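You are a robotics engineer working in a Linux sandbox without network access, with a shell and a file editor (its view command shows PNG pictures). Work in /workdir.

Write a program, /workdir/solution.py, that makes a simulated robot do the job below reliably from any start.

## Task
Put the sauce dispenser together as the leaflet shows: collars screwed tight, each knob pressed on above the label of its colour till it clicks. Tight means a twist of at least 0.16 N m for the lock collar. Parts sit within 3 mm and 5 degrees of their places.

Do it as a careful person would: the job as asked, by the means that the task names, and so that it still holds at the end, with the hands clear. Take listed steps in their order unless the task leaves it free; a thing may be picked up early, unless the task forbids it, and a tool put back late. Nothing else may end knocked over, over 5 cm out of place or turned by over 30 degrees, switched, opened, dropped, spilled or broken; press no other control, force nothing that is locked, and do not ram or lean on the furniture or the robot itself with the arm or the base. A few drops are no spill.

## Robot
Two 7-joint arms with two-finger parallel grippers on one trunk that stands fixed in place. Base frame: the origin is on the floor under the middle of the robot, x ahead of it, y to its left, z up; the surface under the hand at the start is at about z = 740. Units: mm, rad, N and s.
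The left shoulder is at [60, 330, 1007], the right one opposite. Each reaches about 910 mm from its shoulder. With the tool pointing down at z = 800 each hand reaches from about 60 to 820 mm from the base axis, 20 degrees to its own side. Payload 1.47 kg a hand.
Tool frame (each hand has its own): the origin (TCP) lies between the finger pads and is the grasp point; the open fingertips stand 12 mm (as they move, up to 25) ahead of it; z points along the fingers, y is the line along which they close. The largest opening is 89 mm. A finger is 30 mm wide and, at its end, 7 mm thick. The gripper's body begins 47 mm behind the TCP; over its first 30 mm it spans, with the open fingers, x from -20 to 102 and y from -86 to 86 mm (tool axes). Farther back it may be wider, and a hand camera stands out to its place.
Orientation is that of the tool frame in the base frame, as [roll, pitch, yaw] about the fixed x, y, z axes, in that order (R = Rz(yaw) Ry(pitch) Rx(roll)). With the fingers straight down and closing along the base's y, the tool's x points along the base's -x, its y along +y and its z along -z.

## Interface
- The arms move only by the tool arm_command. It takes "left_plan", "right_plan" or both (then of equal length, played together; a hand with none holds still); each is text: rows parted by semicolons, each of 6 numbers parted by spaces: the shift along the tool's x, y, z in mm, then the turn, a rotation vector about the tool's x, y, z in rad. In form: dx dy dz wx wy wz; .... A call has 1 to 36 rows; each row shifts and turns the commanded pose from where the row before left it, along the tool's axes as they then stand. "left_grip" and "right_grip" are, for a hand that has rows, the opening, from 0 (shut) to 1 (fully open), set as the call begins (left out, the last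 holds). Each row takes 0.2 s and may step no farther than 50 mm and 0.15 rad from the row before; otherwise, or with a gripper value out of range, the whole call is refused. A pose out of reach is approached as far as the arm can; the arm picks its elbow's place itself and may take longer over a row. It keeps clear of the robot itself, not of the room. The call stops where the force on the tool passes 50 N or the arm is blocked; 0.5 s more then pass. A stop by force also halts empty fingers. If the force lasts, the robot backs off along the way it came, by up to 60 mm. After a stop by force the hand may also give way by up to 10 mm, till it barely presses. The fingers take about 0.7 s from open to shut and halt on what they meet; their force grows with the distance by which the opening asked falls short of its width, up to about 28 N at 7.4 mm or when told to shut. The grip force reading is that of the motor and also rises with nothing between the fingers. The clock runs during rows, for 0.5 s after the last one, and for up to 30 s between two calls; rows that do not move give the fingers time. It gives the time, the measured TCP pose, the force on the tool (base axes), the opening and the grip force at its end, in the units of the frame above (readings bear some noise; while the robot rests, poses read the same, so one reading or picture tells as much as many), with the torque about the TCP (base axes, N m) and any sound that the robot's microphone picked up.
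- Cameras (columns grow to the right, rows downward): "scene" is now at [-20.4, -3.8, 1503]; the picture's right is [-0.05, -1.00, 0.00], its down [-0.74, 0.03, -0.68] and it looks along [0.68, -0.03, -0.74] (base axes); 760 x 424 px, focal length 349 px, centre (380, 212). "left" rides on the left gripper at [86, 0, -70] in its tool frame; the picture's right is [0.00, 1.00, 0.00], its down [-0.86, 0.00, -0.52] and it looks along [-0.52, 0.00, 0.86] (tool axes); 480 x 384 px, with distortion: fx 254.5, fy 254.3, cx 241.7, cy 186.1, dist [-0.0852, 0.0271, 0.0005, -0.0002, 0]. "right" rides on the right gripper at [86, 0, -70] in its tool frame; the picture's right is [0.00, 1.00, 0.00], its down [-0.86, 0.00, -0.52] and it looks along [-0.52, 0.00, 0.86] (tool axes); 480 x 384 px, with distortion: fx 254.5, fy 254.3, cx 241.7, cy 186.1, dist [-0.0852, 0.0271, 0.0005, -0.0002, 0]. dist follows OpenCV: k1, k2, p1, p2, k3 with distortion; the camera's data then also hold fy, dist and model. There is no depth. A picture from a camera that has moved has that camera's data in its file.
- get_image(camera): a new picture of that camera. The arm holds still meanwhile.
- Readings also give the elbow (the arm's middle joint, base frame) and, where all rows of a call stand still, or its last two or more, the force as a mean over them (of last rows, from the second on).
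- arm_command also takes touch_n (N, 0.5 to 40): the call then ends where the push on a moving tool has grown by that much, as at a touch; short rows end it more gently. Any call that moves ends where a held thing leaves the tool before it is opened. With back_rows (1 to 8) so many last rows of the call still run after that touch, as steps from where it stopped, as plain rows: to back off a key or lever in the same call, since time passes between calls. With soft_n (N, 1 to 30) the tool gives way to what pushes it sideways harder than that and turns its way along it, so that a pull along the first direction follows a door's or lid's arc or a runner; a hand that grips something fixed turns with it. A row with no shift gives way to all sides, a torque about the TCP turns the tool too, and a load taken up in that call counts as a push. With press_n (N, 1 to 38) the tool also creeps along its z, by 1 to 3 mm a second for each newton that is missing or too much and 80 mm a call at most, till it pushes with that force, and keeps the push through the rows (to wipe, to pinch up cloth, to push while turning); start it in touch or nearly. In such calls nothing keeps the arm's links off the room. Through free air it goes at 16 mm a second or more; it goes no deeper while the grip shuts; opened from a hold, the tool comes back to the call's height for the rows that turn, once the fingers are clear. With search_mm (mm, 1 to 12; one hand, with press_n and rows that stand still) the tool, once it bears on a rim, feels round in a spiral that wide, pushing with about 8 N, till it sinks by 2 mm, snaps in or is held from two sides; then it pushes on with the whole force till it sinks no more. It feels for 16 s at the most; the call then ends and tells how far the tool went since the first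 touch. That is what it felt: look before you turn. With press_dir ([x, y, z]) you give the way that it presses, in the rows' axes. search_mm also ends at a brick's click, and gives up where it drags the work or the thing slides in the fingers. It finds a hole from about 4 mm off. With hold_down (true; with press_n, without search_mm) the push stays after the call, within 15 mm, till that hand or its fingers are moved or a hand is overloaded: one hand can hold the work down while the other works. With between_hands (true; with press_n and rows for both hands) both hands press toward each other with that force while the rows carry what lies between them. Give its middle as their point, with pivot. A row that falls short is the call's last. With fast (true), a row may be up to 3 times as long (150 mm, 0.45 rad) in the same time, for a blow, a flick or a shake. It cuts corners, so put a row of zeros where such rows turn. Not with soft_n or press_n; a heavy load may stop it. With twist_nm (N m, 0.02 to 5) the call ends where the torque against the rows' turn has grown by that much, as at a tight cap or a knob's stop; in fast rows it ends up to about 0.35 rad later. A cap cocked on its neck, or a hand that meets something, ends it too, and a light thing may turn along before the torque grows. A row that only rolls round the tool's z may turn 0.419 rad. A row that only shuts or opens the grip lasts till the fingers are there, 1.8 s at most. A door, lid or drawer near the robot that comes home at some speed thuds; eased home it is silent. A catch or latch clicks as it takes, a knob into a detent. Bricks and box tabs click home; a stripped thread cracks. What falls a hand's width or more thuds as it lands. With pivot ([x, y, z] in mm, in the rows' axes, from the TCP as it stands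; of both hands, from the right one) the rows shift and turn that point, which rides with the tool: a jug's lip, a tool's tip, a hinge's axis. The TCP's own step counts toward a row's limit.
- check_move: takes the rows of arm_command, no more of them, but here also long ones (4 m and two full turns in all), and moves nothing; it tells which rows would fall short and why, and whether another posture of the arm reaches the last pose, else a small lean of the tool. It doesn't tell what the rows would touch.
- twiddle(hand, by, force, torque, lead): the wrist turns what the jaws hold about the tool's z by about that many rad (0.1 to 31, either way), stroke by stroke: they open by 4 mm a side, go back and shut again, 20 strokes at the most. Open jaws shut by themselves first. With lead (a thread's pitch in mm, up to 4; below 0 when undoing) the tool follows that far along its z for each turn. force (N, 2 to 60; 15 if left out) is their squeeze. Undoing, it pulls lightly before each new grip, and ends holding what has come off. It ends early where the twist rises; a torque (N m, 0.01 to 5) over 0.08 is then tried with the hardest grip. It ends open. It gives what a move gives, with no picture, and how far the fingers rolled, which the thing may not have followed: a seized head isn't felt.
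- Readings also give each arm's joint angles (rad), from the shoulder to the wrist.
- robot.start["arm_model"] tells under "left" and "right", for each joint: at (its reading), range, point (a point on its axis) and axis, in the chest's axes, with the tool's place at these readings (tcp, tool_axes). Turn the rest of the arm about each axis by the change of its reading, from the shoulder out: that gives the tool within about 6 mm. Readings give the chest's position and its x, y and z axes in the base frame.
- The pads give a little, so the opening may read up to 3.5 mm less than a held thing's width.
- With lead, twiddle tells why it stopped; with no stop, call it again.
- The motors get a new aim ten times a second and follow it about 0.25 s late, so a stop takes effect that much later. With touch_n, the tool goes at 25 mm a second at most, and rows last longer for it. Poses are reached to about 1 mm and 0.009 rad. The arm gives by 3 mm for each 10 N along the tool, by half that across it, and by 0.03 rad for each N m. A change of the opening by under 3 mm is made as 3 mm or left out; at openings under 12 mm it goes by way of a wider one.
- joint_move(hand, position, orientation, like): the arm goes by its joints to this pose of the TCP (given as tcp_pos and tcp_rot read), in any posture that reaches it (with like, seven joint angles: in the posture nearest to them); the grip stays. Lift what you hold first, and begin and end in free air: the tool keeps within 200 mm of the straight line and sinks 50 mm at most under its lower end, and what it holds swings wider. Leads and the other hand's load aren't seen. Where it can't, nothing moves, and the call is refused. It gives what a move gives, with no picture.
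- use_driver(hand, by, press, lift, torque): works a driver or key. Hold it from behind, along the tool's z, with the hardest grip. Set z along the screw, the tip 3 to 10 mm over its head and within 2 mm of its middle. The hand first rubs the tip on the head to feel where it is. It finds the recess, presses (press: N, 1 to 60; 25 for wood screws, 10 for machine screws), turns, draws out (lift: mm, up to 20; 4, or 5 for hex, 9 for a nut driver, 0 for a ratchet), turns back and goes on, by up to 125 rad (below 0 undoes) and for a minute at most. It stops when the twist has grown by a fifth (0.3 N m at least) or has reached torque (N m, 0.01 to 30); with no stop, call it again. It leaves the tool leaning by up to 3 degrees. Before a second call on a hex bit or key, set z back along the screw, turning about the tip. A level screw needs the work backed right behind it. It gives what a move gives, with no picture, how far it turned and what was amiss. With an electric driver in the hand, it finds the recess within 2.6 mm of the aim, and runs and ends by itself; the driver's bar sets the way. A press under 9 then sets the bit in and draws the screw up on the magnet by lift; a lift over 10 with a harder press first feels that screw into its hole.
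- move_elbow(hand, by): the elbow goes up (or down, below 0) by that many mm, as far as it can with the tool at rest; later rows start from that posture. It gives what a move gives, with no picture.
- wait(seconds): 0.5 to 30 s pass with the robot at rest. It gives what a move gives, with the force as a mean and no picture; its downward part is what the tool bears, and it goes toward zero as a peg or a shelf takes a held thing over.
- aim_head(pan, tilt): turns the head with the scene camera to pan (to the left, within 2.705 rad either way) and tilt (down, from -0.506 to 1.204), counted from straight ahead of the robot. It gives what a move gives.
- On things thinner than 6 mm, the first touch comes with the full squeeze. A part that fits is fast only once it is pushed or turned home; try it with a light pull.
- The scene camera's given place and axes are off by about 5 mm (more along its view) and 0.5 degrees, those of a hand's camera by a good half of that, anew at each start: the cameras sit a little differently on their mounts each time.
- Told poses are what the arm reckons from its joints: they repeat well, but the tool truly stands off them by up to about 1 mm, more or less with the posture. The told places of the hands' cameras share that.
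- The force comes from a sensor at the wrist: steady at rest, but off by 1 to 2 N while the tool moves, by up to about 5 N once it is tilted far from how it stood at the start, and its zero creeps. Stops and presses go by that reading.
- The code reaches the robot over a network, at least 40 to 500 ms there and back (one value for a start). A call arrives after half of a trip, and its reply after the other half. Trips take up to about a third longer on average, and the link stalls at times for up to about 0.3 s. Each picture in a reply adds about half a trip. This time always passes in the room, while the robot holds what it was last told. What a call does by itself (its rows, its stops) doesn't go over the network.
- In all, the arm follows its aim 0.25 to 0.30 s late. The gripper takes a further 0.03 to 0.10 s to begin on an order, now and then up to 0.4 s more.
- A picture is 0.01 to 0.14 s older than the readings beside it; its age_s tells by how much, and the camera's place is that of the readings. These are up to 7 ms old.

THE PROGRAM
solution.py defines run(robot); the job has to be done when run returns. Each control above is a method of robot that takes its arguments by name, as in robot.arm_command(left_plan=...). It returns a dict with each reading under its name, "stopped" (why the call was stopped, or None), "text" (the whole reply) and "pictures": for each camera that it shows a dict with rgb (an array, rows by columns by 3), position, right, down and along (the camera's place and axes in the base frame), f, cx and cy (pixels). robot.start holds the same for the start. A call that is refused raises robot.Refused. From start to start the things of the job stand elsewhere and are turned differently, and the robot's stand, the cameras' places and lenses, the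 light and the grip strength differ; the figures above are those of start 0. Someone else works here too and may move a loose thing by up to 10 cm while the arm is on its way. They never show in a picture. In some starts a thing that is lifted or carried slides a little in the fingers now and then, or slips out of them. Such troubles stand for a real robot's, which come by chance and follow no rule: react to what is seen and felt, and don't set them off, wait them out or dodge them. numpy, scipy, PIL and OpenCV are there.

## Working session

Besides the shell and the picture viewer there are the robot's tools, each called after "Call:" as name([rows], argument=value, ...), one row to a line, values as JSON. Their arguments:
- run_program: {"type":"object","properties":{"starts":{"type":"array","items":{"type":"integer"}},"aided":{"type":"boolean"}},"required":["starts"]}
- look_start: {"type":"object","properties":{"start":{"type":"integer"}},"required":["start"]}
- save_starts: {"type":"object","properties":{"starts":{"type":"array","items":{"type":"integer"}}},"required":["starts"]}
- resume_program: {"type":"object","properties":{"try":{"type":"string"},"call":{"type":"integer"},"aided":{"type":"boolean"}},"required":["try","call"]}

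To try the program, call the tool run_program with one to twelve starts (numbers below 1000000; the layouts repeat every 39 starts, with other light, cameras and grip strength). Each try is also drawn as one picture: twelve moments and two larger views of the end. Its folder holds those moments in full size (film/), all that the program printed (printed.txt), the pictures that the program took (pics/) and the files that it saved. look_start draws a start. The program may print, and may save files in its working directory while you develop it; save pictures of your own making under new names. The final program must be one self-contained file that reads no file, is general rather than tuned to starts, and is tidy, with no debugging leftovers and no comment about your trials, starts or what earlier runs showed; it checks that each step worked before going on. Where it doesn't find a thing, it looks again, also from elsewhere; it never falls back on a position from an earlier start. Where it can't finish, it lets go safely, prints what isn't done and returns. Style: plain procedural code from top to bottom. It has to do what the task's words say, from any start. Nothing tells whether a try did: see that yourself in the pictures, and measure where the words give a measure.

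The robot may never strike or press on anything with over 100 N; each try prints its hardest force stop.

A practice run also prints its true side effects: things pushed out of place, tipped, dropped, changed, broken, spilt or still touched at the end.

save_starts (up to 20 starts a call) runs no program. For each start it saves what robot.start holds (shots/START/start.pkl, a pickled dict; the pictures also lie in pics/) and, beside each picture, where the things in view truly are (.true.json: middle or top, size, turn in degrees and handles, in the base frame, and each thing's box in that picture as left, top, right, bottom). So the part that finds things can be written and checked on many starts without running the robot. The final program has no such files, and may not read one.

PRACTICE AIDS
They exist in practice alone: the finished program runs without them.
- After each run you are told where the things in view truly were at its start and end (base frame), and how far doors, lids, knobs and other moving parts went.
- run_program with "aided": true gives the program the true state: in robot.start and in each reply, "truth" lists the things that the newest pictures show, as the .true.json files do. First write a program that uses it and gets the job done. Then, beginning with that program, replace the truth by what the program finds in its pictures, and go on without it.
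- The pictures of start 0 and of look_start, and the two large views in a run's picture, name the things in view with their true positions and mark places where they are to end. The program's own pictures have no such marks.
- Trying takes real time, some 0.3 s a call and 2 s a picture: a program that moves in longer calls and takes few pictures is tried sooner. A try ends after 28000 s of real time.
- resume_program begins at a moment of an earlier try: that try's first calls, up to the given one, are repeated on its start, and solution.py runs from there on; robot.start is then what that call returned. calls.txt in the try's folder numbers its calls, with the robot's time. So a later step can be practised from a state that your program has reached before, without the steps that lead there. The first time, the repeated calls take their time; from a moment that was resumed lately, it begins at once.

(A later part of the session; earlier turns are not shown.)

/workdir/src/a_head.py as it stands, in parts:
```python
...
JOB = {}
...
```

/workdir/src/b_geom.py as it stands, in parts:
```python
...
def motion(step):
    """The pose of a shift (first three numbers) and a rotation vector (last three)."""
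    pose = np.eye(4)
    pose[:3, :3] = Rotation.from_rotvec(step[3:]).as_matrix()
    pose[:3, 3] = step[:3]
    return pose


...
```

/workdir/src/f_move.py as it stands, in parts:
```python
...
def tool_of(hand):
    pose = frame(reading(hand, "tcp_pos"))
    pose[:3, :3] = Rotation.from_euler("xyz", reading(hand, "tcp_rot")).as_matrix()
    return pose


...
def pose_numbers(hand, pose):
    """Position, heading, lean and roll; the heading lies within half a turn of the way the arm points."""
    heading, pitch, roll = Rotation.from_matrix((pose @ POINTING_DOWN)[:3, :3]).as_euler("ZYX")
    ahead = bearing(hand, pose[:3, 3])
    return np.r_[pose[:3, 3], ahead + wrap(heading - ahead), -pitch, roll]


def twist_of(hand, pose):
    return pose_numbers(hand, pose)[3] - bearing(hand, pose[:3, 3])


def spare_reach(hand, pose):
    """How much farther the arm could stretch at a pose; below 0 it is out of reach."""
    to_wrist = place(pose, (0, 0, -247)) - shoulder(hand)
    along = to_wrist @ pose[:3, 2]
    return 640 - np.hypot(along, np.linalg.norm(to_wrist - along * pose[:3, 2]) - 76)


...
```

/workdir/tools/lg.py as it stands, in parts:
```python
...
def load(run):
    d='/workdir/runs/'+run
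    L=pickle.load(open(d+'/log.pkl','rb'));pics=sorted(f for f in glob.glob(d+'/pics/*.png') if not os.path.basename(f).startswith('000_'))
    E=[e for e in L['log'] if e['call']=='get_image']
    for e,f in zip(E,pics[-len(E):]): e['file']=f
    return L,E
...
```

```bash
cd /workdir; sed -n 441,870p src/g_task.py
```

```text
        for _, tool in sorted(options, key=lambda option: option[0]):
            if checks < 25 and clearance(place(tool, part), things) > 5 and clearance(place(tool, gripper), things) > 18:
                checks += 1
                if in_reach(hand, route(hand, raised(tool, 35)) + [tool]):
                    return tool, lie
    raise Trouble("there is no room to set the %s down" % kind)


def set_down(hand):
    """Rest what a hand holds on a free spot, and leave the hand high over it."""
    key, kind = JOB["held"][hand]["key"], JOB["held"][hand]["kind"]
    tool, lie = plan_set_down(hand)
    travel(hand, raised(tool, 35), pace=36)
    feel_down(hand, 20, 27)
    let_go(hand, 24, PARTS[kind]["height"] + 25)
    pose = JOB["things"][key]
    middle = middle_of(kind, pose)
    yaw = np.arctan2(pose[1, 2], pose[0, 2]) if is_lying(pose) else yaw_of(pose)
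    JOB["things"][key] = frame(middle * (1, 1, 0)) @ resting(kind, lie, floor_under(middle), yaw)


def fetch(hand, kind):
    """Take a part in hand with a grip that can put it in. Any other grip first sets it down anew."""
    for _ in range(5):
        pose, holder = JOB["things"][hand, kind], pick_up((hand, kind))
        if holder == hand and (is_standing(pose) if kind == "spring" else not has_fallen(kind, pose)):
            return
        set_down(holder)
        park(holder)
    raise Trouble("the %s could not be stood up" % kind)


# ---------------------------------------------------------------- putting in

# By how much an opening may lie off the place where it is seen.
OFFSETS = np.stack(np.meshgrid(*[np.arange(-4, 4.1, 0.25)] * 2), -1).reshape(-1, 2)
# How far each thing may be off its known pose when it is measured again.
SPREADS = {"body": [1, 1, 0.4, 0, 0, 0.006], "lid": [1, 1, 0.4, 0.003, 0.003, 0.01],
           "barrel": [1, 1, 0.4, 0.003, 0.003, 0.03], "plunger": [0.5, 0.5, 0.4, 0.01, 0.01, 0],
           "collar": [1, 1, 0.4, 0.003, 0.003, 0], "knob": [1, 1, 0.4, 0.003, 0.003, 0]}


def measure_held(hand, view, slide):
    """Update how the part lies in the fingers, where it can swing and may have slid down by up to `slide`."""
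    kind, held = JOB["held"][hand]["kind"], JOB["held"][hand]["pose"]
    if kind in ("ball", "spring"):
        return
    short = kind in ("collar", "knob")
    spread = [1.2, 0.2, 2.0 if slide else 0.3, 0.004, 0.02 if short else 0.05,
              {"lid": 0.01, "barrel": 0.04}.get(kind, 0)]
    pivot, found = view["tool"] @ frame((0, 0, 15)), []
    for swing in [0] if short else 0.12 * np.array([0, -1, 1, -2, 2, -3, 3, -4, 4]):
        for drop in range(0, slide + 1, 5):
            swung = raised(pivot @ motion([0, 0, 0, 0, swing, 0]) @ frame((0, 0, -15)) @ held, -drop)
            for turned, start in enumerate(flange_turns(kind, swung)):
                pose, quality = fit(MODELS[kind], start, [view], spread, span=14, pivot=pivot)
                found.append((pose, quality - 0.008 * drop - 0.12 * abs(swing) - 0.04 * bool(turned)))
        if best_of(found)[1] > 0.48:
            break
    pose, quality = best_of(found)
    if quality > 0.25:
        JOB["held"][hand]["pose"] = np.linalg.inv(view["tool"]) @ pose


def measure_seated(hand, kind, start, views, spread):
    """Match a thing at a hand's well to some views: its pose and the quality of the match.

    A view past a held part is backed by the last one from above, if the thing has not moved since.
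    """
    shape = MODELS["stem" if kind == "plunger" else kind]
    others = [(MODELS[k]["solids"], JOB["things"][h, k]) for h, k in JOB["done"]
              if k in ("lid", "collar") and (h, k) != (hand, kind)]
    if hand in JOB["held"]:
        views = [dict(view, load=(hull_of(JOB["held"][hand]["kind"]), held_pose(hand))) for view in views]
    pose, quality = fit(shape, start, views, spread, span=8, others=others)
    if hand in JOB["held"] and np.linalg.norm((pose - start)[:2, 3]) < 1.5:
        pose, quality = fit(shape, start, views + [JOB["overhead"][hand]], spread, span=4, others=others)
    return pose, quality


def measure_target(hand, kind, view):
    """Update the pose of the thing that a part goes into. Returns whether it was seen."""
    key = "" if kind == "body" else hand, kind
    pose, quality = measure_seated(hand, kind, JOB["things"][key], [view], SPREADS[kind])
    if quality > 0.3:
        JOB["things"][key] = pose
    return quality > 0.3


def gate_pose(hand, gate):
    """Where a part's foot is as it comes to a gate."""
    kind, height = gate[:2]
    target = well_pose(hand) if kind == "body" else JOB["things"][hand, kind]
    seat = 0 if kind == "body" else PARTS[kind]["seat"]
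    return frame((*place(target, (0, 0, height))[:2], TABLE + seat + height), yaw_of(target))


def plan_insertion(hand, kind):
    """How far to turn a part about the upright so that the hand has the most room while putting it in."""
    held, entry = JOB["held"][hand]["pose"], gate_pose(hand, GATES[kind][0])
    things = near_to(obstacles(skip=[(hand, "plunger"), (hand, "barrel"), (hand, "collar")]), entry[:3, 3], 200)
    points = hand_points(PARTS[kind]["width"] + 12)
    count = {"lid": 1, "barrel": 4}.get(kind, 24)
    ranked = []
    for turn in np.arange(count) * 2 * np.pi / count:
        tool = entry @ frame((0, 0, 0), turn) @ np.linalg.inv(held)
        gap = clearance(place(raised(tool, TABLE + PARTS[kind]["rest"] - entry[2, 3]), points), things)
        twist, short = abs(twist_of(hand, tool)), max(8 - spare_reach(hand, raised(tool, 40)), 0)
        ranked.append((min(tightness(gap), 100) + 3 * twist + 500 * (twist > MOST_TWIST) + 20 * short, turn))
    return min(ranked)[1]


def tool_over(hand, gate, turn, height, aim=(0, 0)):
    """The tool pose that holds the part upright at some height over a gate."""
    foot = frame((*aim, height)) @ gate_pose(hand, gate) @ frame((0, 0, 0), turn)
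    return foot @ np.linalg.inv(JOB["held"][hand]["pose"])


def chance(misses, play_room, doubt):
    """How likely a part goes in when it is set down off the middle."""
    return 1 / (1 + np.exp((np.linalg.norm(misses, axis=-1) - play_room) / doubt))


def pass_gate(hand, gate, turn):
    """Lower the part through a gate. Each time it lands on the rim, that rules out some places for the opening."""
    target, _, play_room, sway = gate
    along, across = (OFFSETS @ unit(tool_of(hand)[:2, axis]) for axis in (0, 1))
    belief = (1 + (along / 1.8) ** 2 + (across / 1.1) ** 2) ** -3
    height = 13 if JOB["held"][hand]["kind"] == "spring" else 5
    for attempt in range(14):
        aim = OFFSETS[np.argmax(chance(OFFSETS[:, None] - OFFSETS, play_room, 0.25) @ belief)]
        nudge = sway * (0, 0, 1, -1, 0, 2, -2)[attempt % 7]
        align(hand, tool_over(hand, gate, turn + nudge, height, aim), JOB["held"][hand]["pose"][:3, 3])
        rim = gate_pose(hand, gate)[:3, 3]
        touched = feel_down(hand, 0, held_pose(hand)[2, 3] - rim[2] + 6.5)
        offset = held_pose(hand)[:3, 3] - rim
        if not touched or offset[2] < -3.5:
            return
        if gate is GATES["collar"][-1]:
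            # A collar that has met its thread would lift the barrel, so it feels its way without being lifted.
            play(hand, [np.zeros(6)] * 2, press_n=8, search_mm=3)
            return
        belief *= 1 - 0.85 * chance(OFFSETS - offset[:2], play_room, 0.15)
        slid = raised(held_pose(hand), -max(offset[2], 0))
        JOB["held"][hand]["pose"] = np.linalg.inv(tool_of(hand)) @ slid
        lift(hand, 7 - min(offset[2], 0), pace=7)
        view = look(hand)
        measure_held(hand, view, 0)
        measure_target(hand, target, view)
    raise Trouble("the %s does not go in" % JOB["held"][hand]["kind"])


def approach(hand, kind):
    """Carry a part over its well and measure both. Returns how the part is turned there."""
    gate = GATES[kind][0]
    for _ in range(3):
        turn = plan_insertion(hand, kind)
        if kind == "lid":
            travel(hand, tool_over(hand, gate, turn, 60), pace=36)
            measure_held(hand, look(hand), 10)
        travel(hand, tool_over(hand, gate, turn, 35 if gate[0] == "plunger" else 24), pace=36)
        view = look(hand)
        measure_held(hand, view, 10)
        if measure_target(hand, gate[0], view):
            return turn
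        measure_body(hand)
        if not JOB["done"] and out_of_reach(JOB["things"]["", "body"]) > 6:
            raise Trouble("the dispenser has been moved out of reach")
    raise Trouble("the place for the %s is not to be seen" % kind)


def insert(hand, kind):
    """Lower a part into its well till it rests there, or can drop the rest of the way. The fingers keep hold."""
    turn, gates, rest = approach(hand, kind), GATES[kind], TABLE + PARTS[kind]["rest"]
    if kind == "ball":
        move(hand, tool_over(hand, gates[0], turn, 10), pace=12)
    else:
        pass_gate(hand, gates[0], turn)
    for gate in gates[1:]:
        feel_down(hand, held_pose(hand)[2, 3] - gate_pose(hand, gate)[2, 3] - 9, force=6)
        view = look(hand)
        measure_held(hand, view, 0)
        measure_target(hand, gate[0], view)
        pass_gate(hand, gate, turn)
    way = held_pose(hand)[2, 3] - rest
    if kind in ("ball", "spring"):
        feel_down(hand, way)
    elif way > 1.5 and not feel_down(hand, way - 4, min(way, 4) + 5):
        raise Trouble("the %s finds nothing to rest on" % kind)


def come_down_to(hand, goal, opening):
    """Go to a pose at a well: straight if the hand is already over it, else by way of a pose that is."""
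    if np.linalg.norm((tool_of(hand) - goal)[:2, 3]) > 25:
        travel(hand, raised(goal, 80), opening=opening)
    grip(hand, opening)
    move(hand, goal, pace=20)


def screw_collar(hand):
    """Turn the collar down the barrel's thread, stroke by stroke, till it is tight."""
    axis, width = gate_pose(hand, GATES["collar"][-1])[:3, 3], PARTS["collar"]["width"]
    axis[:2] += np.clip(well_pose(hand)[:2, 3] - axis[:2], -1.2, 1.2)
    for _ in range(8):
        z = axis[2] - 3.5 - min(JOB["turned"], THREAD_TURN) * THREAD_LEAD + fingertip(width)
        start = tool_pose((axis[0], axis[1], z), bearing(hand, axis) + 2.3)
        if np.linalg.norm((tool_of(hand) - start)[:3, 3]) < 5 and JOB["turned"]:
            back = pose_numbers(hand, start)[3] - pose_numbers(hand, tool_of(hand))[3]
            play(hand, [(0, 0, 0, 0, 0, -back / 14)] * 14)
        come_down_to(hand, start, width + 9)
        if abs(grip(hand, 0) - width) > 4:
            grip(hand, width + 9)
            raise Trouble("the jaws did not close on the collar")
        tight = screw_stroke(hand)
        grip(hand, width + 9)
        if tight:
            # The barrel has turned along until its flange met the rails: set it midway between them again.
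            grip(hand, 0)
            play(hand, [(0, 0, 0, 0, 0, -0.0125)] * 4)
            grip(hand, width + 9)
            return
    raise Trouble("the collar does not come tight")


def screw_stroke(hand):
    """Turn the gripped collar as far as the wrist goes, slowly near the thread's end. Returns whether it is tight."""
    steps, before = [], pose_numbers(hand, tool_of(hand))[3]
    while sum(steps) < 4.5:
        steps.append(0.25 if JOB["turned"] + sum(steps) < THREAD_TURN - 2 else 0.125)
    stopped = play(hand, [(0, 0, step * THREAD_LEAD, 0, 0, step) for step in steps], twist_nm=0.1)
    tight = bool(stopped) and tighten(hand)
    stroke = before - pose_numbers(hand, tool_of(hand))[3]
    if tight and JOB["turned"] + stroke < 0.65 * THREAD_TURN:
        # Tight so soon, the collar is cocked: back it off.
        play(hand, [(0, 0, -stroke * THREAD_LEAD / 20, 0, 0, -stroke / 20)] * 20)
        return False
    JOB["turned"] += stroke
    return tight


def tighten(hand):
    """Turn on in small steps. Returns whether the twist has come well over what counts as tight."""
    twists = []
    while len(twists) < 12 and max(twists, default=0) < 0.24:
        play(hand, [(0, 0, 0, 0, 0, 0.05), np.zeros(6)])
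        twists.append(reading(hand, "torque")[2])
    return max(twists) > 0.2


def press_knob(hand):
    """Press on the knob's top with the shut fingertips till it clicks."""
    top = place(JOB["things"][hand, "plunger"], (0, 0, 95)) + (0, 0, 15)
    come_down_to(hand, tool_pose(top + (0, 0, fingertip(0) + 7), pose_numbers(hand, tool_of(hand))[3]), 0)
    if feel_down(hand, 0, 14, force=3):
        for force in (26, 36):
            if "snap" not in JOB["heard"]:
                play(hand, [np.zeros(6)] * 8, press_n=force)
    lift(hand, 30)
    if "snap" not in JOB["heard"]:
        raise Trouble("the knob did not click")


# ---------------------------------------------------------------- checking, and the job as a whole

def look_into_well(hand, kind):
    """A view from straight over the well, as near as the parts in it allow."""
    centre = well_pose(hand) if kind == "lid" else JOB["things"][hand, "barrel"]
    view = look_down_from(hand, centre[:3, 3], range(1000, 1100, 15))
    if view is None:
        raise Trouble("the %s well is out of reach" % hand)
    return view


def bore_contrast(hand, kind, view):
    """How much brighter than the bore's wall the place of the ball or of the spring's top coil looks from above."""
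    barrel = measure_seated(hand, "barrel", JOB["things"][hand, "barrel"], [view], SPREADS["barrel"])[0]
    height, radii = (22, (0.5, 2, 3.5)) if kind == "ball" else (68, (10, 11, 12))
    rings = [ring(radius, height, spacing=1e3)[:, :3] for radius in radii] + [ring(13, 90, spacing=1e3)[:, :3]]
    light = sample(view["smooth"], project(view, place(barrel, rings))).mean(-1)
    return light[:3].max(0).mean() / light[3].mean()


def seen_at_well(hand, kind, views):
    """The pose in which some views show a part at its well, or None."""
    seat = JOB["things"][hand, kind]
    if kind in ("ball", "spring"):
        gain = bore_contrast(hand, kind, views[0]) / bore_contrast(hand, kind, JOB["overhead"][hand])
        return seat if mouth_is_open(hand, views) and gain > {"ball": 1.35, "spring": 1.1}[kind] else None
    found, spread = [], np.add(SPREADS[kind], (0.5, 0.5, 2, 0.015, 0.015, 0))
    for rise in (0, 6, 12):
        for start in flange_turns(kind, raised(seat, rise)) if rise else [seat]:
            pose, quality = measure_seated(hand, kind, start, views, spread)
            found.append((pose, quality - 0.004 * rise))
    pose, quality = best_of(found)
    return pose if quality > 0.42 else None


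def check_seat(hand, kind):
    """Whether a part shows in its well, as deep as it goes by itself.

    From above an empty hole may pass for it, so what stands out of the well is first looked at from the side.
    A part that is not in place counts as loose again: where it shows, or else at a place that has yet to be found.
    """
    things, key, part = JOB["things"], (hand, kind), PARTS[kind]
    pose = things.get(key, gate_pose(hand, GATES[kind][0]))
    things[key] = pose = frame((*pose[:2, 3], TABLE + part["seat"]), yaw_of(pose))
    views = [] if kind in ("ball", "spring") else [view for view in [look_at_well(hand, 75)] if view is not None]
    if views:
        pose = seen_at_well(hand, kind, views)
    if pose is not None:
        views.append(look_into_well(hand, kind))
        pose = seen_at_well(hand, kind, views)
    slack, lean = (3.5, 0.05) if kind in ("lid", "barrel") else (7, 0.12)
    if pose is None:
        del things[key]
    elif part["seat"] - slack < pose[2, 3] - TABLE < part["rest"] + slack and tilt_of(pose) < lean:
        note_targets(hand, kind, views[-1])
        return True
    else:
        things[key] = pose
    return False


def note_targets(hand, kind, view):
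    """Measure, in a view from above, what the next part will go into."""
    JOB["overhead"][hand] = view
    for following in STEPS[STEPS.index(kind) + 1:][:1]:
        for target in {gate[0] for gate in GATES[following]}:
            measure_target(hand, target, view)


def put_in(hand, kind):
    """Fetch a part, put it into its well and let go. The fingers stay round a collar."""
    if kind == "lid":
        measure_body(hand)
        if not JOB["done"]:
            bring_body_within_reach()
    JOB.update(heard="", turned=0.0)
    fetch(hand, kind)
    insert(hand, kind)
    let_go(hand, 10, 0 if kind == "collar" else hover_height(kind))


def make_fast(hand, kind):
    """Finish a step once the part is in its well, and check it: by the thread's turns, by the click or by a look."""
    if kind == "collar":
        screw_collar(hand)
        lift(hand, 80, pace=30)
        JOB["things"][hand, kind] = at_height(JOB["things"][hand, kind], TABLE + PARTS[kind]["seat"])
        note_targets(hand, kind, look_into_well(hand, kind))
    elif kind == "knob":
        press_knob(hand)
    elif not check_seat(hand, kind):
        raise Trouble("the %s is not seen in its place" % kind)


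def install(hand, kind):
    """Do one step of the leaflet at one well, with a few tries. Returns whether it is done."""
    key = hand, kind
    JOB["left_over_well"] = False
    for attempt in range(7):
        try:
            for holder in list(JOB["held"]):
                set_down(holder)
            if attempt:
                park(hand)
            if not (JOB["left_over_well"] and check_seat(hand, kind)):
                if key not in JOB["things"] and not search_for(key):
                    break
                put_in(hand, kind)
            elif kind not in ("collar", "knob"):
                return True
            make_fast(hand, kind)
            return True
        except Trouble as trouble:
            print("%s pump: %s" % (JOB["colour"][hand], trouble))
    hidden = kind in ("ball", "spring") and JOB["left_over_well"] and not JOB["held"] and key not in JOB["things"]
    if hidden and mouth_is_open(hand, [look_into_well(hand, kind)]):
        print("The %s left the fingers over its barrel and shows nowhere else: it is taken to be inside." % kind)
        return True
    return False


def assemble():
    find_labels(take_stock())
    bring_body_within_reach()
    hands = list(SIDE)
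    for kind in STEPS:
        for hand in hands:
            if not install(hand, kind):
                raise Trouble("the %s of the %s pump could not be fitted" % (kind, JOB["colour"][hand]))
            JOB["done"].append((hand, kind))
        hands.reverse()


def withdraw():
    """Set down what is still held, at the worst right under the hand, and take both hands clear of the work."""
    for hand in sorted(SIDE, key=lambda side: side not in JOB["held"]):
        for attempt in range(3):
            try:
                if hand in JOB["held"] and attempt < 2:
                    set_down(hand)
                elif hand in JOB["held"]:
                    feel_down(hand, tool_of(hand)[2, 3] - TABLE)
                    let_go(hand, 24, 100)
                park(hand)
                break
            except (Trouble, JOB["robot"].Refused) as trouble:
                print("%s hand: %s" % (hand, trouble))


def run(robot):
    steps = [(hand, kind) for kind in STEPS for hand in SIDE]
    JOB.clear()
    JOB.update(robot=robot, reading=robot.start, heard="", mount=dict.fromkeys(SIDE, NOMINAL_MOUNT), things={},
               sought={key: [] for key in steps}, failed_grips={key: [] for key in steps}, held={}, done=[], overhead={})
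    try:
        assemble()
    except (Trouble, robot.Refused) as trouble:
        print("Stopped:", trouble)
    if "colour" in JOB:
        withdraw()
    left = ["%s (%s hand)" % (kind, hand) for hand, kind in steps if (hand, kind) not in JOB["done"]]
    print("Not done: " + ", ".join(left) if left else "The dispenser is assembled.")
```

```bash
cd /workdir; sed -n 485,520p runs/027_start72/log.txt | cut -c1-420; cat tools/devtail.py; cat tools/lg.py; cat tools/cover.py; cat tools/why.py; cat tools/drops.py
```

```text
# ======== development logging (not part of the final program)
import pickle as _pk, traceback as _tb, time as _tm
_LOG=[];_LINES=[];_TRUTH=[None]
_KIND={'sauce dispenser':'body','spout lid':'lid','pump barrel':'barrel','valve ball':'ball','pump spring':'spring','pump plunger':'plunger','lock collar':'collar','red pump knob':'knob','yellow pump knob':'knob'}
def _say(*a):
    _LINES.append('%6.1f #%d '%(JOB['reading']['t'],_N[0])+' '.join(str(x) for x in a))
_N=[0]
def _r(v,n=1): return np.round(np.asarray(v,float),n).tolist()
class _Robot:
    def __init__(s,r): s.r=r;s.start=r.start;s.Refused=r.Refused
    def __getattr__(s,name):
        def f(**kw):
            out=getattr(s.r,name)(**kw);_N[0]+=1
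            e={'n':_N[0],'call':name,'args':kw,'reply':{k:v for k,v in out.items() if k not in('pictures','text')}}
            if name=='get_image':
                h=kw['camera'];e['pic']={k:v for k,v in out['pictures'][h].items() if k!='rgb'};e['tool']=tool_of(h);e['width']=reading(h,'width');e['hand']=h;e['stage']=list(_STAGE)
                e['held']=dict(JOB['held'][h]) if h in JOB['held'] else None;e['things']=dict(JOB['things']);_TRUTH[0]=out.get('truth')
            if name=='check_move' and 'every row' not in out['text']: _say('CHECK',out['text'][:200])
            if out.get('stopped') and 'as much as was asked' not in out['stopped']: _say('STOP',out['stopped'][:160])
            if out.get('heard'): _say('HEARD',out['heard'])
            if 'search_mm' in kw: _say('SPIRAL',out['text'][:300])
            _LOG.append(e);return out
        return f
_STAGE=[]
def _err(kind,pose):
    best=None
    for t in _TRUTH[0] or []:
        if _KIND.get(t['name'])==kind:
            y=np.radians(t.get('yaw',0));c=np.array(t['centre'],float)
            mine=place(pose,{'lid':(0,-14,32.5),'body':(0,0,44)}.get(kind,(0,0,PARTS.get(kind,{}).get('height',0)/2)))
            d=mine-c
            if best is None or np.linalg.norm(d)<best[0]: best=(np.linalg.norm(d),'err %s yaw %.1f tilt %.1f/%s'%(_r(d),np.degrees(wrap(yaw_of(pose)-y,np.pi/2 if kind=='barrel' else 2*np.pi)) if kind in('lid','body','barrel') else 0,np.degrees(np.arccos(np.clip(pose[2,2],-1,1))),t.get('tilt')))
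    return best[1] if best else ''
def _wrap(name,after=None):
    f=globals()[name]
    def g(*a,**k):
        _STAGE.append((name,)+tuple(x for x in a if isinstance(x,str)))
        try: out=f(*a,**k)
        except Trouble as t:
            if not hasattr(t,'said'): t.said=1;_say('TROUBLE in',_STAGE[-1],t)
            raise
        finally: _STAGE.pop()
        if after: after(out,*a)
        return out
    globals()[name]=g
def _h(h): return 'F %s T %s w %s'%(_r(reading(h,'wrist_force')),_r(reading(h,'torque'),2),reading(h,'width'))
_Q=[0]
_fit0=fit
def fit(*a,**k):
    pose,q=_fit0(*a,**k);_Q[0]=q
    return pose,q
_wrap('plan_grasp',lambda o,h,k:_say('GRASP',h,k,*([_r(pose_numbers(h,o[1]),2),'tw %.2f open %.0f cost %.0f'%(twist_of(h,o[1]),o[2],o[0])] if o else ['none'])))
_wrap('feel_down',lambda o,h,*a:_say('  feel','touched' if o else 'free','foot %s'%_r(held_pose(h)[:3,3]) if h in JOB['held'] else 'z %.1f'%tool_of(h)[2,3],_h(h)))
_wrap('plan_slide',lambda o:_say('SLIDE',o))
_wrap('plan_set_down',lambda o,h:_say('SETDOWN',h,_r(pose_numbers(h,o[0]),2),o[1]))
_wrap('measure_loose',lambda o,k,p,v:_say('  loose',k,'q %.2f'%_Q[0],*([_r(middle_of(k,o)),_err(k,o)] if o is not None else ['none'])))
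_wrap('measure_held',lambda o,h,v,s:_say('  held',JOB['held'][h]['kind'],'q %.2f'%_Q[0],_err(JOB['held'][h]['kind'],held_pose(h))))
_wrap('measure_seated',lambda o,h,k,*a:_say('  seated',k,'q %.2f'%o[1],_r(o[0][:3,3]),_err(k,o[0])) if _STAGE[-1][0] not in('bore_contrast','seen_at_well') else _SQ.append(o[1]))
_SQ=[]
def _seen(o,h,k,v):
    if k not in('ball','spring'): _say('  seen',k,len(v),'q %.2f'%max(_SQ),*([_r(o[:3,3]),_err(k,o)] if o is not None else ['none']))
    _SQ.clear()
_wrap('seen_at_well',_seen)
_wrap('measure_body',lambda o,h:_say('  body q %.2f'%_Q[0],_err('body',JOB['things']['','body'])))
_wrap('bore_contrast',lambda o,h,k,v:_say('  bore',k,'%.3f'%o))
_wrap('screw_collar',lambda o,h:_say('  screwed %.2f'%JOB['turned']))
_wrap('tighten',lambda o,h:_say('  tighten',o,_h(h)))
_wrap('check_seat',lambda o,h,k:_say('  check_seat',h,k,o))
_wrap('search_for',lambda o,k:_say('SEARCHED',k,o,*([_r(middle_of(k[1],JOB['things'][k])),_err(k[1],JOB['things'][k])] if o else [])))
_wrap('inspect',lambda o,k,s,v:_say('  inspect',k,_r(s),o is not None))
_wrap('find_everything',lambda o,v:_say('FOUND',o,'missing',[(h,k) for h in SIDE for k in STEPS if (h,k) not in JOB['things']]))
_wrap('take_posture',lambda o,h,*a:_say('POSTURE',h,bool(o),_r(reading(h,'joint angles'),2)) if _N[0]>3 else 0)
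_wrap('install',lambda o,h,k:_say('DONE' if o else 'FAILED',h,k))
for _n in ('measure_target','pick_up','insert','press_knob','look_into_well','look_at_well','make_fast','find_labels','slide_body','let_go','set_down','pass_gate','approach','measure_from_above'): _wrap(_n)
_run0=run
def run(robot):
    t0=_tm.time()
    try: _run0(_Robot(robot))
    except Exception: _LINES.append(_tb.format_exc());print("CRASH",_tb.format_exc().splitlines()[-1])
    finally:
        open('log.txt','w').write('\n'.join(_LINES));_pk.dump({'log':_LOG,'mount':JOB['mount']},open('log.pkl','wb'))
        print('done %d of 14, %d calls, sim %.0f s, real %.0f s'%(len(JOB['done']),_N[0],JOB['reading']['t'],_tm.time()-t0))
exec(open('/workdir/tools/dev.py').read())
import os
def load(run):
    d='/workdir/runs/'+run
    L=pickle.load(open(d+'/log.pkl','rb'));pics=sorted(f for f in glob.glob(d+'/pics/*.png') if not os.path.basename(f).startswith('000_'))
    E=[e for e in L['log'] if e['call']=='get_image']
    for e,f in zip(E,pics[-len(E):]): e['file']=f
    return L,E
def view_of(L,e,mount=None):
    p=dict(e['pic']);p['rgb']=cv2.imread(e['file'])[:,:,::-1].copy()
    v=make_view(p,e['tool'],e['width'],L['mount'][e['hand']] if mount is None else mount)
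    return v
def truths(e,kind):
    return [t for t in e['reply'].get('truth') or [] if KIND.get(t['name'])==kind]
def nearest_truth(e,kind,p):
    T=truths(e,kind);return min(T,key=lambda t:np.linalg.norm(np.array(t['centre'][:2])-p[:2])) if T else None
def calls(run,a,b,hand):
    L,E=load(run)
    for e in L['log']:
        if a<=e['n']<=b and hand+'_tcp_pos' in e['reply']:
            r=e['reply'];A=e['args'];pl=A.get(hand+'_plan','');rows=[list(map(float,x.split())) for x in pl.split(';')] if pl else []
            print(e['n'],'%.1f'%r['t'],len(rows),np.sum(rows,0) if rows else e['call'],{k:round(v,2) if isinstance(v,float) else v for k,v in A.items() if 'plan' not in k},np.array(r[hand+'_tcp_pos']),'%.3f'%r[hand+'_tcp_rot'][2],'F',np.array(r[hand+'_wrist_force']),'T%.2f'%r[hand+'_torque'][2],'w',r[hand+'_width'],(r.get('stopped') or '')[:30],r.get('heard') or '')
"""how many fallen parts can be gripped: real cases and random ones"""
exec(open('/workdir/tools/alllay.py').read().split("if __name__")[0])
import time
def scene(run,pick):
    L,E,V=setup(run);JOB['clutter']=find_clutter(V['left']+V['right']);JOB['well']={'left':-60,'right':60}
    e=pick(E);JOB['things']=dict(e['things']);JOB['done']=[(h,'lid') for h in SIDE];return L,E,e
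def tryit(key):
    for h in (key[0],OTHER[key[0]]):
        g=plan_grasp(h,key)
        if g is not None: return h,g[1:]+g[:1]
    return None,None
def real():
  for s,key in ((64,('right','barrel')),(65,('left','barrel')),(68,('left','barrel')),(66,('left','plunger'))):
    scene('026_start%d'%s,lambda E:[e for e in E if e['stage'] and e['stage'][-1][0]=='measure_from_above' and e['n']<=484][-1])
    t=time.time();h,g=tryit(key)
    print(s,h,g and (pose_numbers(h,g[0]),g[1],g[2],'gap %.1f'%gap_to(obstacles(skip=[key]),place(g[0],hand_points(g[1])))),'%.0fs'%(time.time()-t),flush=True)
def random_cases(kind,runs,n,seed=0):
    rng=np.random.default_rng(seed)
    for run in runs:
      for hand in SIDE:
        key=hand,kind
        L,E,V=setup(run);CL=find_clutter(V['left']+V['right'])
        S=[e for e in E if key in e['things'] and e['stage'] and e['stage'][0]==('install',hand,kind)]
        if not S: continue
        JOB.update(clutter=CL,well={'left':-60,'right':60},things=dict(S[0]['things']),done=[(h,'lid') for h in SIDE])
        a=JOB['things'].pop(key)[:3,3];k=0
        for _ in range(300):
            c=a+np.r_[rng.normal(size=2)*55,0];f=floor_under(c)
            if f>TABLE+10: continue
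            pose=frame(c*(1,1,0))@resting(kind,ON_SIDE[kind],f,rng.uniform(-3.14,3.14)) if kind in ON_SIDE else frame((c[0],c[1],f))
            Q=box_points((-24,24,-24,24,0,110),3);P=place(pose,Q[distance_to(hull_of(kind),Q)<0.3])
            if min(gap_to([o for o in obstacles() if o[0] is not HULLS['tray']],P),clutter_gaps(P).min())<=0: continue
            pose=raised(pose,max(0,-gap_to([o for o in obstacles() if o[0] is HULLS['tray']],P))*2)
            JOB['things'][key]=pose;yield run,key,pose
            JOB['things'].pop(key,None);k+=1
            if k==n: break
if __name__=='__main__':
    if sys.argv[1]=='real': real()
    else:
        for kind in sys.argv[1:]:
            res=[];t=time.time()
            for run,key,pose in random_cases(kind,layouts()[::3],2):
                h,g=tryit(key);res.append(h is not None)
                if h is None: print('  none',run,key,middle_of(kind,pose),'body gap %.0f'%gap_to([(HULLS['body'],JOB['things']['','body'])],place(pose,part_points(kind))),'dist %.0f'%np.linalg.norm((middle_of(kind,pose)-shoulder(key[0]))[:2]),flush=True)
            print(kind,sum(res),len(res),'%.0fs'%(time.time()-t),flush=True)
import sys;sys.argv=['x'];exec(open('tools/cover.py').read().split("if __name__=='__main__':\n    if")[0])
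import collections
def why(key):
    kind=key[1];pose=JOB['things'][key];print(middle_of(kind,pose),pose[:3,2],'station',station()[:3,3],'body',JOB['things']['','body'][:3,3],yaw_of(JOB['things']['','body']))
    names=[k for k in JOB['things'] if k!=key]+[(h,k+' holder') for h in SIDE for k in HOLDERS]+['leaflet']
    th=obstacles(skip=[key])
    for hand in SIDE:
        RR=[];O=grasp_options(hand,kind,pose);c=collections.Counter()
        for cost,tool,op in O:
            if op!=9: continue
            op+=PARTS[kind]['width']
            P=place(tool,np.vstack([hand_points(op),hand_points(PARTS[kind]['width'])]))
            if P[:,2].min()<floor_under(middle_of(kind,pose))+.5: c['floor']+=1;continue
            if gap_to([(MODELS[kind]['solids'],pose)],P)<-1.5: c['own']+=1;continue
            g=[gap_to([t],P) for t in th];i=np.argmin(g);RR.append((round(g[i],1),names[i],pose_numbers(hand,tool),round(sorted(g)[1],1),names[np.argsort(g)[1]],round(spare_reach(hand,raised(tool,40)))))
        RR.sort(key=lambda r:-r[0]);print(hand,len(O),c)
        for r in RR[:6]: print('   ',r)
if __name__=='__main__':
  ims=[]
  for s,key in ((72,('left','spring')),(75,('right','plunger'))):
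    L,E,e=scene('027_start%d'%s,lambda E:[e for e in E if e['stage'] and e['stage'][-1][0]=='measure_from_above'][-1]);why(key)
    ims.append(overlay(view_of(L,e),[(MODELS[key[1]],e['things'][key])],1.6))
  sheet(ims,2)

# ---- dev only: open the gripper on the way to test the recovery
_DROPS={}
_approach1=approach
def approach(hand,kind):
    if not _DROPS:
        _DROPS['rng']=rng=np.random.default_rng(int(abs(JOB['robot'].start['left_tcp_pos'][0])*10+abs(JOB['robot'].start['right_tcp_pos'][1])*1000))
        for k in rng.choice(STEPS,3,replace=False,p=np.array([.6,1,1,1,1,1,1])/6.6): _DROPS[str(rng.choice(list(SIDE))),str(k)]=rng.uniform(0.05,1.15)
        _say('PLANNED',{k:round(v,2) for k,v in _DROPS.items() if k!='rng'})
    share=_DROPS.pop((hand,kind),None)
    if share is not None:
        gate=GATES[kind][0];make_way(hand)
        rows=rows_through(hand,stops_to(hand,tool_over(hand,gate,plan_insertion(hand,kind),35 if gate[0]=='plunger' else 24)),36)
        n=max(1,int(min(share,1)*len(rows)));play(hand,rows[:n])
        _say('DROP',hand,kind,'%.2f'%share,_r(held_pose(hand)[:3,3]))
        command('arm_command',**{hand+'_plan':'0 0 0 0 0 0',hand+'_grip':(PARTS[kind]['width']+14)/88.9})
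        command('wait',seconds=0.5)
        raise Trouble("the %s slipped out of the fingers" % part_leaves(hand)[1])
    return _approach1(hand,kind)
```

```bash
cd /workdir; wc -l runs/027_start72/log.txt; grep -n "CHECK\|GRASP\|TROUBLE\|FAILED\|POSTURE" runs/027_start72/log.txt | cut -c1-330 | tail -50
```

```text
238 runs/027_start72/log.txt
174: 656.9 #431 CHECK left hand would fall short: row 8, 9, 10, 11, 12 (row 8: the arm is stretched; short by 6.0 mm and 0.227 rad; another posture of the arm reaches the last pose)
175: 656.9 #431 GRASP left ('left', 'spring') none
176: 656.9 #431 GRASP right ('left', 'spring') none
177: 656.9 #431 TROUBLE in ('pick_up',) there is no room to grip the spring
182: 707.6 #460 CHECK left hand would fall short: row 8, 9, 10, 11, 12 (row 8: the arm is stretched; short by 8.0 mm and 0.332 rad; another posture of the arm reaches the last pose)
183: 707.6 #461 CHECK left hand would fall short: row 8, 9, 10, 11, 12 (row 8: the arm is stretched; short by 8.0 mm and 0.332 rad; another posture of the arm reaches the last pose)
184: 707.6 #462 CHECK left hand would fall short: row 8, 9, 10, 11, 12 (row 8: the arm is stretched; short by 9.0 mm and 0.367 rad; another posture of the arm reaches the last pose)
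185: 707.6 #463 CHECK left hand would fall short: row 8, 9, 10, 11, 12 (row 8: the arm is stretched; short by 8.0 mm and 0.332 rad; another posture of the arm reaches the last pose)
186: 707.6 #464 CHECK left hand would fall short: row 8, 9, 10, 11, 12 (row 8: the arm is stretched; short by 6.0 mm and 0.279 rad; another posture of the arm reaches the last pose)
187: 707.6 #465 CHECK left hand would fall short: row 8, 9, 10, 11, 12 (row 8: the arm is stretched; short by 9.0 mm and 0.367 rad; another posture of the arm reaches the last pose)
188: 707.6 #466 CHECK left hand would fall short: row 8, 9, 10, 11, 12 (row 8: the arm is stretched; short by 8.0 mm and 0.332 rad; another posture of the arm reaches the last pose)
189: 707.6 #467 CHECK left hand would fall short: row 8, 9, 10, 11, 12 (row 8: the arm is stretched; short by 6.0 mm and 0.297 rad; another posture of the arm reaches the last pose)
190: 707.6 #467 GRASP left ('left', 'spring') none
191: 707.6 #467 GRASP right ('left', 'spring') none
192: 707.6 #467 TROUBLE in ('pick_up',) there is no room to grip the spring
197: 757.5 #496 CHECK left hand would fall short: row 8, 9, 10, 11, 12 (row 8: the arm is stretched; short by 8.0 mm and 0.332 rad; another posture of the arm reaches the last pose)
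198: 757.5 #497 CHECK left hand would fall short: row 8, 9, 10, 11, 12 (row 8: the arm is stretched; short by 8.0 mm and 0.332 rad; another posture of the arm reaches the last pose)
199: 757.5 #498 CHECK left hand would fall short: row 9, 10, 11, 12, 13 (row 9: the arm is stretched; short by 9.0 mm and 0.401 rad; another posture of the arm reaches the last pose)
200: 757.5 #499 CHECK left hand would fall short: row 8, 9, 10, 11, 12 (row 8: the arm is stretched; short by 8.0 mm and 0.332 rad; another posture of the arm reaches the last pose)
201: 757.5 #500 CHECK left hand would fall short: row 8, 9, 10, 11, 12 (row 8: the arm is stretched; short by 6.0 mm and 0.279 rad; another posture of the arm reaches the last pose)
202: 757.5 #501 CHECK left hand would fall short: row 8, 9, 10, 11, 12, 13 (row 8: the arm is stretched; short by 7.0 mm and 0.367 rad; another posture of the arm reaches the last pose)
203: 757.5 #502 CHECK left hand would fall short: row 9, 10, 11, 12, 13 (row 9: the arm is stretched; short by 9.0 mm and 0.401 rad; another posture of the arm reaches the last pose)
204: 757.5 #503 CHECK left hand would fall short: row 8, 9, 10, 11, 12 (row 8: the arm is stretched; short by 8.0 mm and 0.332 rad; another posture of the arm reaches the last pose)
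205: 757.5 #503 GRASP left ('left', 'spring') none
206: 757.5 #503 GRASP right ('left', 'spring') none
207: 757.5 #503 TROUBLE in ('pick_up',) there is no room to grip the spring
208: 806.4 #530 POSTURE left True [0.21, 0.2, -0.55, 1.56, 0.1, 1.41, -0.34]
213: 816.0 #537 CHECK left hand would fall short: row 8, 9, 10, 11, 12 (row 8: the arm is stretched; short by 8.0 mm and 0.332 rad; another posture of the arm reaches the last pose)
214: 816.0 #538 CHECK left hand would fall short: row 8, 9, 10, 11, 12 (row 8: the arm is stretched; short by 8.0 mm and 0.332 rad; another posture of the arm reaches the last pose)
215: 816.0 #539 CHECK left hand would fall short: row 8, 9, 10, 11, 12 (row 8: the arm is stretched; short by 8.0 mm and 0.332 rad; another posture of the arm reaches the last pose)
216: 816.0 #540 CHECK left hand would fall short: row 9, 10, 11, 12, 13 (row 9: the arm is stretched; short by 8.0 mm and 0.384 rad; another posture of the arm reaches the last pose)
217: 816.0 #541 CHECK left hand would fall short: row 8, 9, 10, 11, 12 (row 8: the arm is stretched; short by 7.0 mm and 0.244 rad; another posture of the arm reaches the last pose)
218: 816.0 #542 CHECK left hand would fall short: row 8, 9, 10, 11, 12, 13 (row 8: the arm is stretched; short by 8.0 mm and 0.367 rad; another posture of the arm reaches the last pose)
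219: 816.0 #543 CHECK left hand would fall short: row 8, 9, 10, 11, 12 (row 8: the arm is stretched; short by 8.0 mm and 0.332 rad; another posture of the arm reaches the last pose)
220: 816.0 #544 CHECK left hand would fall short: row 9, 10, 11, 12, 13 (row 9: the arm is stretched; short by 8.0 mm and 0.384 rad; another posture of the arm reaches the last pose)
221: 816.0 #544 GRASP left ('left', 'spring') none
222: 816.0 #544 GRASP right ('left', 'spring') none
223: 816.0 #544 TROUBLE in ('pick_up',) there is no room to grip the spring
228: 864.7 #573 CHECK left hand would fall short: row 8, 9, 10, 11, 12 (row 8: the arm is stretched; short by 8.0 mm and 0.332 rad; another posture of the arm reaches the last pose)
229: 864.7 #574 CHECK left hand would fall short: row 8, 9, 10, 11, 12 (row 8: the arm is stretched; short by 8.0 mm and 0.332 rad; another posture of the arm reaches the last pose)
230: 864.7 #575 CHECK left hand would fall short: row 8, 9, 10, 11, 12, 13 (row 8: the arm is stretched; short by 2.0 mm and 0.052 rad; another posture of the arm reaches the last pose)
231: 864.7 #576 CHECK left hand would fall short: row 8, 9, 10, 11, 12 (row 8: the arm is stretched; short by 8.0 mm and 0.332 rad; another posture of the arm reaches the last pose)
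232: 864.7 #577 CHECK left hand would fall short: row 8, 9, 10, 11, 12 (row 8: the arm is stretched; short by 6.0 mm and 0.279 rad; another posture of the arm reaches the last pose)
233: 864.7 #578 CHECK left hand would fall short: row 8, 9, 10, 11, 12, 13 (row 8: the arm is stretched; short by 7.0 mm and 0.367 rad; another posture of the arm reaches the last pose)
234: 864.7 #579 CHECK left hand would fall short: row 8, 9, 10, 11, 12, 13, 14 (row 8: the arm is stretched; short by 2.0 mm and 0.052 rad; another posture of the arm reaches the last pose)
235: 864.7 #580 CHECK left hand would fall short: row 8, 9, 10, 11, 12 (row 8: the arm is stretched; short by 8.0 mm and 0.332 rad; another posture of the arm reaches the last pose)
236: 864.7 #580 GRASP left ('left', 'spring') none
237: 864.7 #580 GRASP right ('left', 'spring') none
238: 864.7 #580 TROUBLE in ('pick_up',) there is no room to grip the spring
239: 864.7 #580 FAILED left spring
```

```bash
cd /workdir; cat > /tmp/a.py <<'EOF'
import sys;sys.argv=['x'];exec(open('/workdir/tools/lg.py').read())
L,E=load('027_start72')
last=None
for e in L['log']:
    if 'left_joint angles' in e['reply'] and e['call']!='check_move': last=e['reply']
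    if e['call']=='check_move' and (420<e['n']<432 or 495<e['n']<504):
        pl=e['args'].get('left_plan')
        if not pl: continue
        JOB['reading']=last;T=tool_of('left');out=[]
        for r in pl.split(';'):
            T=T@motion(np.array(r.split(),float));out.append(T)
        print(e['n'],np.array(last['left_joint angles']),'from',pose_numbers('left',tool_of('left')),'to',pose_numbers('left',T),'tw %.2f'%twist_of('left',T),'spare',[round(spare_reach('left',t)) for t in out],e['reply'].get('text','')[:50])
import pickle
s=pickle.load(open(glob.glob('/workdir/shots/*/start.pkl')[0],'rb'))
for j in s['arm_model']['left'].items(): print(j)
EOF
python3 /tmp/a.py
```

```text
421 [ 0.31  0.78 -0.26  1.51  0.34  0.49 -0.21] from [773.5 261.4 823.7  -0.1   0.4   0. ] to [772.85 262.53 822.04  -0.09   0.4   -0.  ] tw -0.00 spare [90] 
424 [ 0.3   0.78 -0.26  1.51  0.35  0.48 -0.21] from [773.   262.7  822.9   -0.09   0.4   -0.01] to [821.07 262.48 786.4    2.25  -0.38  -0.  ] tw 2.33 spare [89, 85, 78, 72, 60, 27, -9, -35, -47, -42, -21, 7, 18, 18, 16, 13, 9, 10, 10] 
425 [ 0.3   0.78 -0.26  1.51  0.35  0.48 -0.21] from [773.   262.7  822.9   -0.09   0.4   -0.01] to [821.07 262.48 790.4    2.25  -0.38  -0.  ] tw 2.33 spare [89, 85, 78, 72, 60, 27, -9, -35, -47, -42, -21, 7, 18, 18, 16, 13, 9, 10, 10] 
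426 [ 0.3   0.78 -0.26  1.51  0.35  0.48 -0.21] from [773.   262.7  822.9   -0.09   0.4   -0.01] to [821.07 262.48 786.4    2.25  -0.38  -0.  ] tw 2.33 spare [89, 85, 78, 72, 60, 27, -9, -35, -47, -42, -21, 7, 18, 18, 16, 13, 9, 10, 10] 
427 [ 0.3   0.78 -0.26  1.51  0.35  0.48 -0.21] from [773.   262.7  822.9   -0.09   0.4   -0.01] to [818.18 266.08 788.55   2.25  -0.38  -0.  ] tw 2.33 spare [89, 86, 81, 76, 65, 33, -3, -30, -43, -39, -20, 7, 18, 18, 17, 15, 12, 13, 13] 
428 [ 0.3   0.78 -0.26  1.51  0.35  0.48 -0.21] from [773.   262.7  822.9   -0.09   0.4   -0.01] to [820.25 261.69 786.4    2.43  -0.38   0.  ] tw 2.52 spare [89, 85, 78, 72, 60, 27, -11, -39, -51, -45, -23, 5, 16, 19, 22, 22, 21, 22, 22] 
429 [ 0.3   0.78 -0.26  1.51  0.35  0.48 -0.21] from [773.   262.7  822.9   -0.09   0.4   -0.01] to [816.74 264.76 788.55   2.43  -0.38  -0.  ] tw 2.51 spare [89, 87, 82, 77, 67, 34, -3, -32, -45, -41, -20, 7, 18, 21, 23, 24, 25, 25, 25] 
430 [ 0.3   0.78 -0.26  1.51  0.35  0.48 -0.21] from [773.   262.7  822.9   -0.09   0.4   -0.01] to [821.07 262.48 790.4    2.25  -0.38  -0.  ] tw 2.33 spare [89, 85, 78, 72, 60, 27, -9, -35, -47, -42, -21, 7, 18, 18, 16, 13, 9, 10, 10] 
431 [ 0.3   0.78 -0.26  1.51  0.35  0.48 -0.21] from [773.   262.7  822.9   -0.09   0.4   -0.01] to [818.18 266.07 784.55   2.25  -0.38  -0.  ] tw 2.33 spare [89, 86, 81, 76, 65, 33, -3, -30, -43, -39, -20, 7, 18, 18, 17, 15, 12, 13, 13] 
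496 [ 0.65  0.94 -0.76  1.45  0.93  0.67 -0.52] from [773.6 262.3 821.4  -0.1   0.4   0. ] to [820.82 262.5  786.26   2.25  -0.38  -0.  ] tw 2.33 spare [87, 83, 77, 70, 59, 26, -10, -36, -48, -42, -21, 7, 19, 18, 17, 13, 10, 10, 10] 
497 [ 0.65  0.94 -0.76  1.45  0.93  0.67 -0.52] from [773.6 262.3 821.4  -0.1   0.4   0. ] to [820.82 262.5  790.26   2.25  -0.38  -0.  ] tw 2.33 spare [87, 83, 77, 70, 59, 26, -10, -36, -48, -42, -21, 7, 19, 18, 17, 13, 9, 10, 10] 
498 [ 0.65  0.94 -0.76  1.45  0.93  0.67 -0.52] from [773.6 262.3 821.4  -0.1   0.4   0. ] to [819.99 261.71 786.26   2.43  -0.38  -0.  ] tw 2.52 spare [88, 85, 80, 74, 69, 57, 24, -14, -42, -54, -47, -25, 4, 16, 19, 22, 22, 21, 22, 22] 
499 [ 0.65  0.94 -0.76  1.45  0.93  0.67 -0.52] from [773.6 262.3 821.4  -0.1   0.4   0. ] to [820.82 262.5  786.26   2.25  -0.38  -0.  ] tw 2.33 spare [87, 83, 77, 70, 59, 26, -10, -36, -48, -42, -21, 7, 19, 18, 17, 13, 10, 10, 10] 
500 [ 0.65  0.94 -0.76  1.45  0.93  0.67 -0.52] from [773.6 262.3 821.4  -0.1   0.4   0. ] to [817.91 266.12 788.41   2.25  -0.38  -0.  ] tw 2.33 spare [88, 85, 80, 75, 64, 31, -4, -31, -44, -39, -20, 7, 19, 19, 17, 15, 12, 13, 13] 
501 [ 0.65  0.94 -0.76  1.45  0.93  0.67 -0.52] from [773.6 262.3 821.4  -0.1   0.4   0. ] to [816.47 264.76 788.4    2.43  -0.38  -0.  ] tw 2.51 spare [87, 83, 77, 70, 59, 26, -11, -39, -52, -47, -26, 2, 13, 18, 22, 24, 25, 25, 25] 
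502 [ 0.65  0.94 -0.76  1.45  0.93  0.67 -0.52] from [773.6 262.3 821.4  -0.1   0.4   0. ] to [819.99 261.71 790.26   2.43  -0.38  -0.  ] tw 2.52 spare [88, 85, 80, 74, 69, 57, 24, -14, -42, -54, -47, -25, 4, 16, 19, 21, 22, 21, 22, 22] 
503 [ 0.65  0.94 -0.76  1.45  0.93  0.67 -0.52] from [773.6 262.3 821.4  -0.1   0.4   0. ] to [820.82 262.5  790.26   2.25  -0.38  -0.  ] tw 2.33 spare [87, 83, 77, 70, 59, 26, -10, -36, -48, -42, -21, 7, 19, 18, 17, 13, 9, 10, 10] 
('at', [0.68714, -0.24051, -0.24243, 2.15793, -0.06126, 1.21754, -2.67105])
('range', [[-3.05433, 3.05433], [-2.02458, 2.05949], [-3.05433, 3.05433], [-0.05236, 3.15905], [-3.05433, 3.05433], [-1.65806, 3.10669], [-3.05433, 3.05433]])
('point', [[60.0, 330.0, 0.0], [60.0, 330.0, 0.0], [6.1, 374.3, 284.6], [52.3, 352.6, 296.7], [364.4, 198.4, 251.0], [364.4, 198.4, 251.0], [432.2, 163.8, 154.0]])
('axis', [[0.0, 0.0, -1.0], [0.6343, 0.7731, 0.0], [0.1841, -0.1511, -0.9712], [0.4356, 0.8983, -0.0572], [-0.8356, 0.4271, 0.3455], [0.4553, 0.8904, 0.0004], [-0.0006, -0.0001, 1.0]])
('slides', [False, False, False, False, False, False, False])
('tcp', [432.3, 163.8, 4.2])
('tool_axes', [[-1.0, 0.0021, -0.0006], [0.0021, 1.0, 0.0001], [0.0006, 0.0001, -1.0]])
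```

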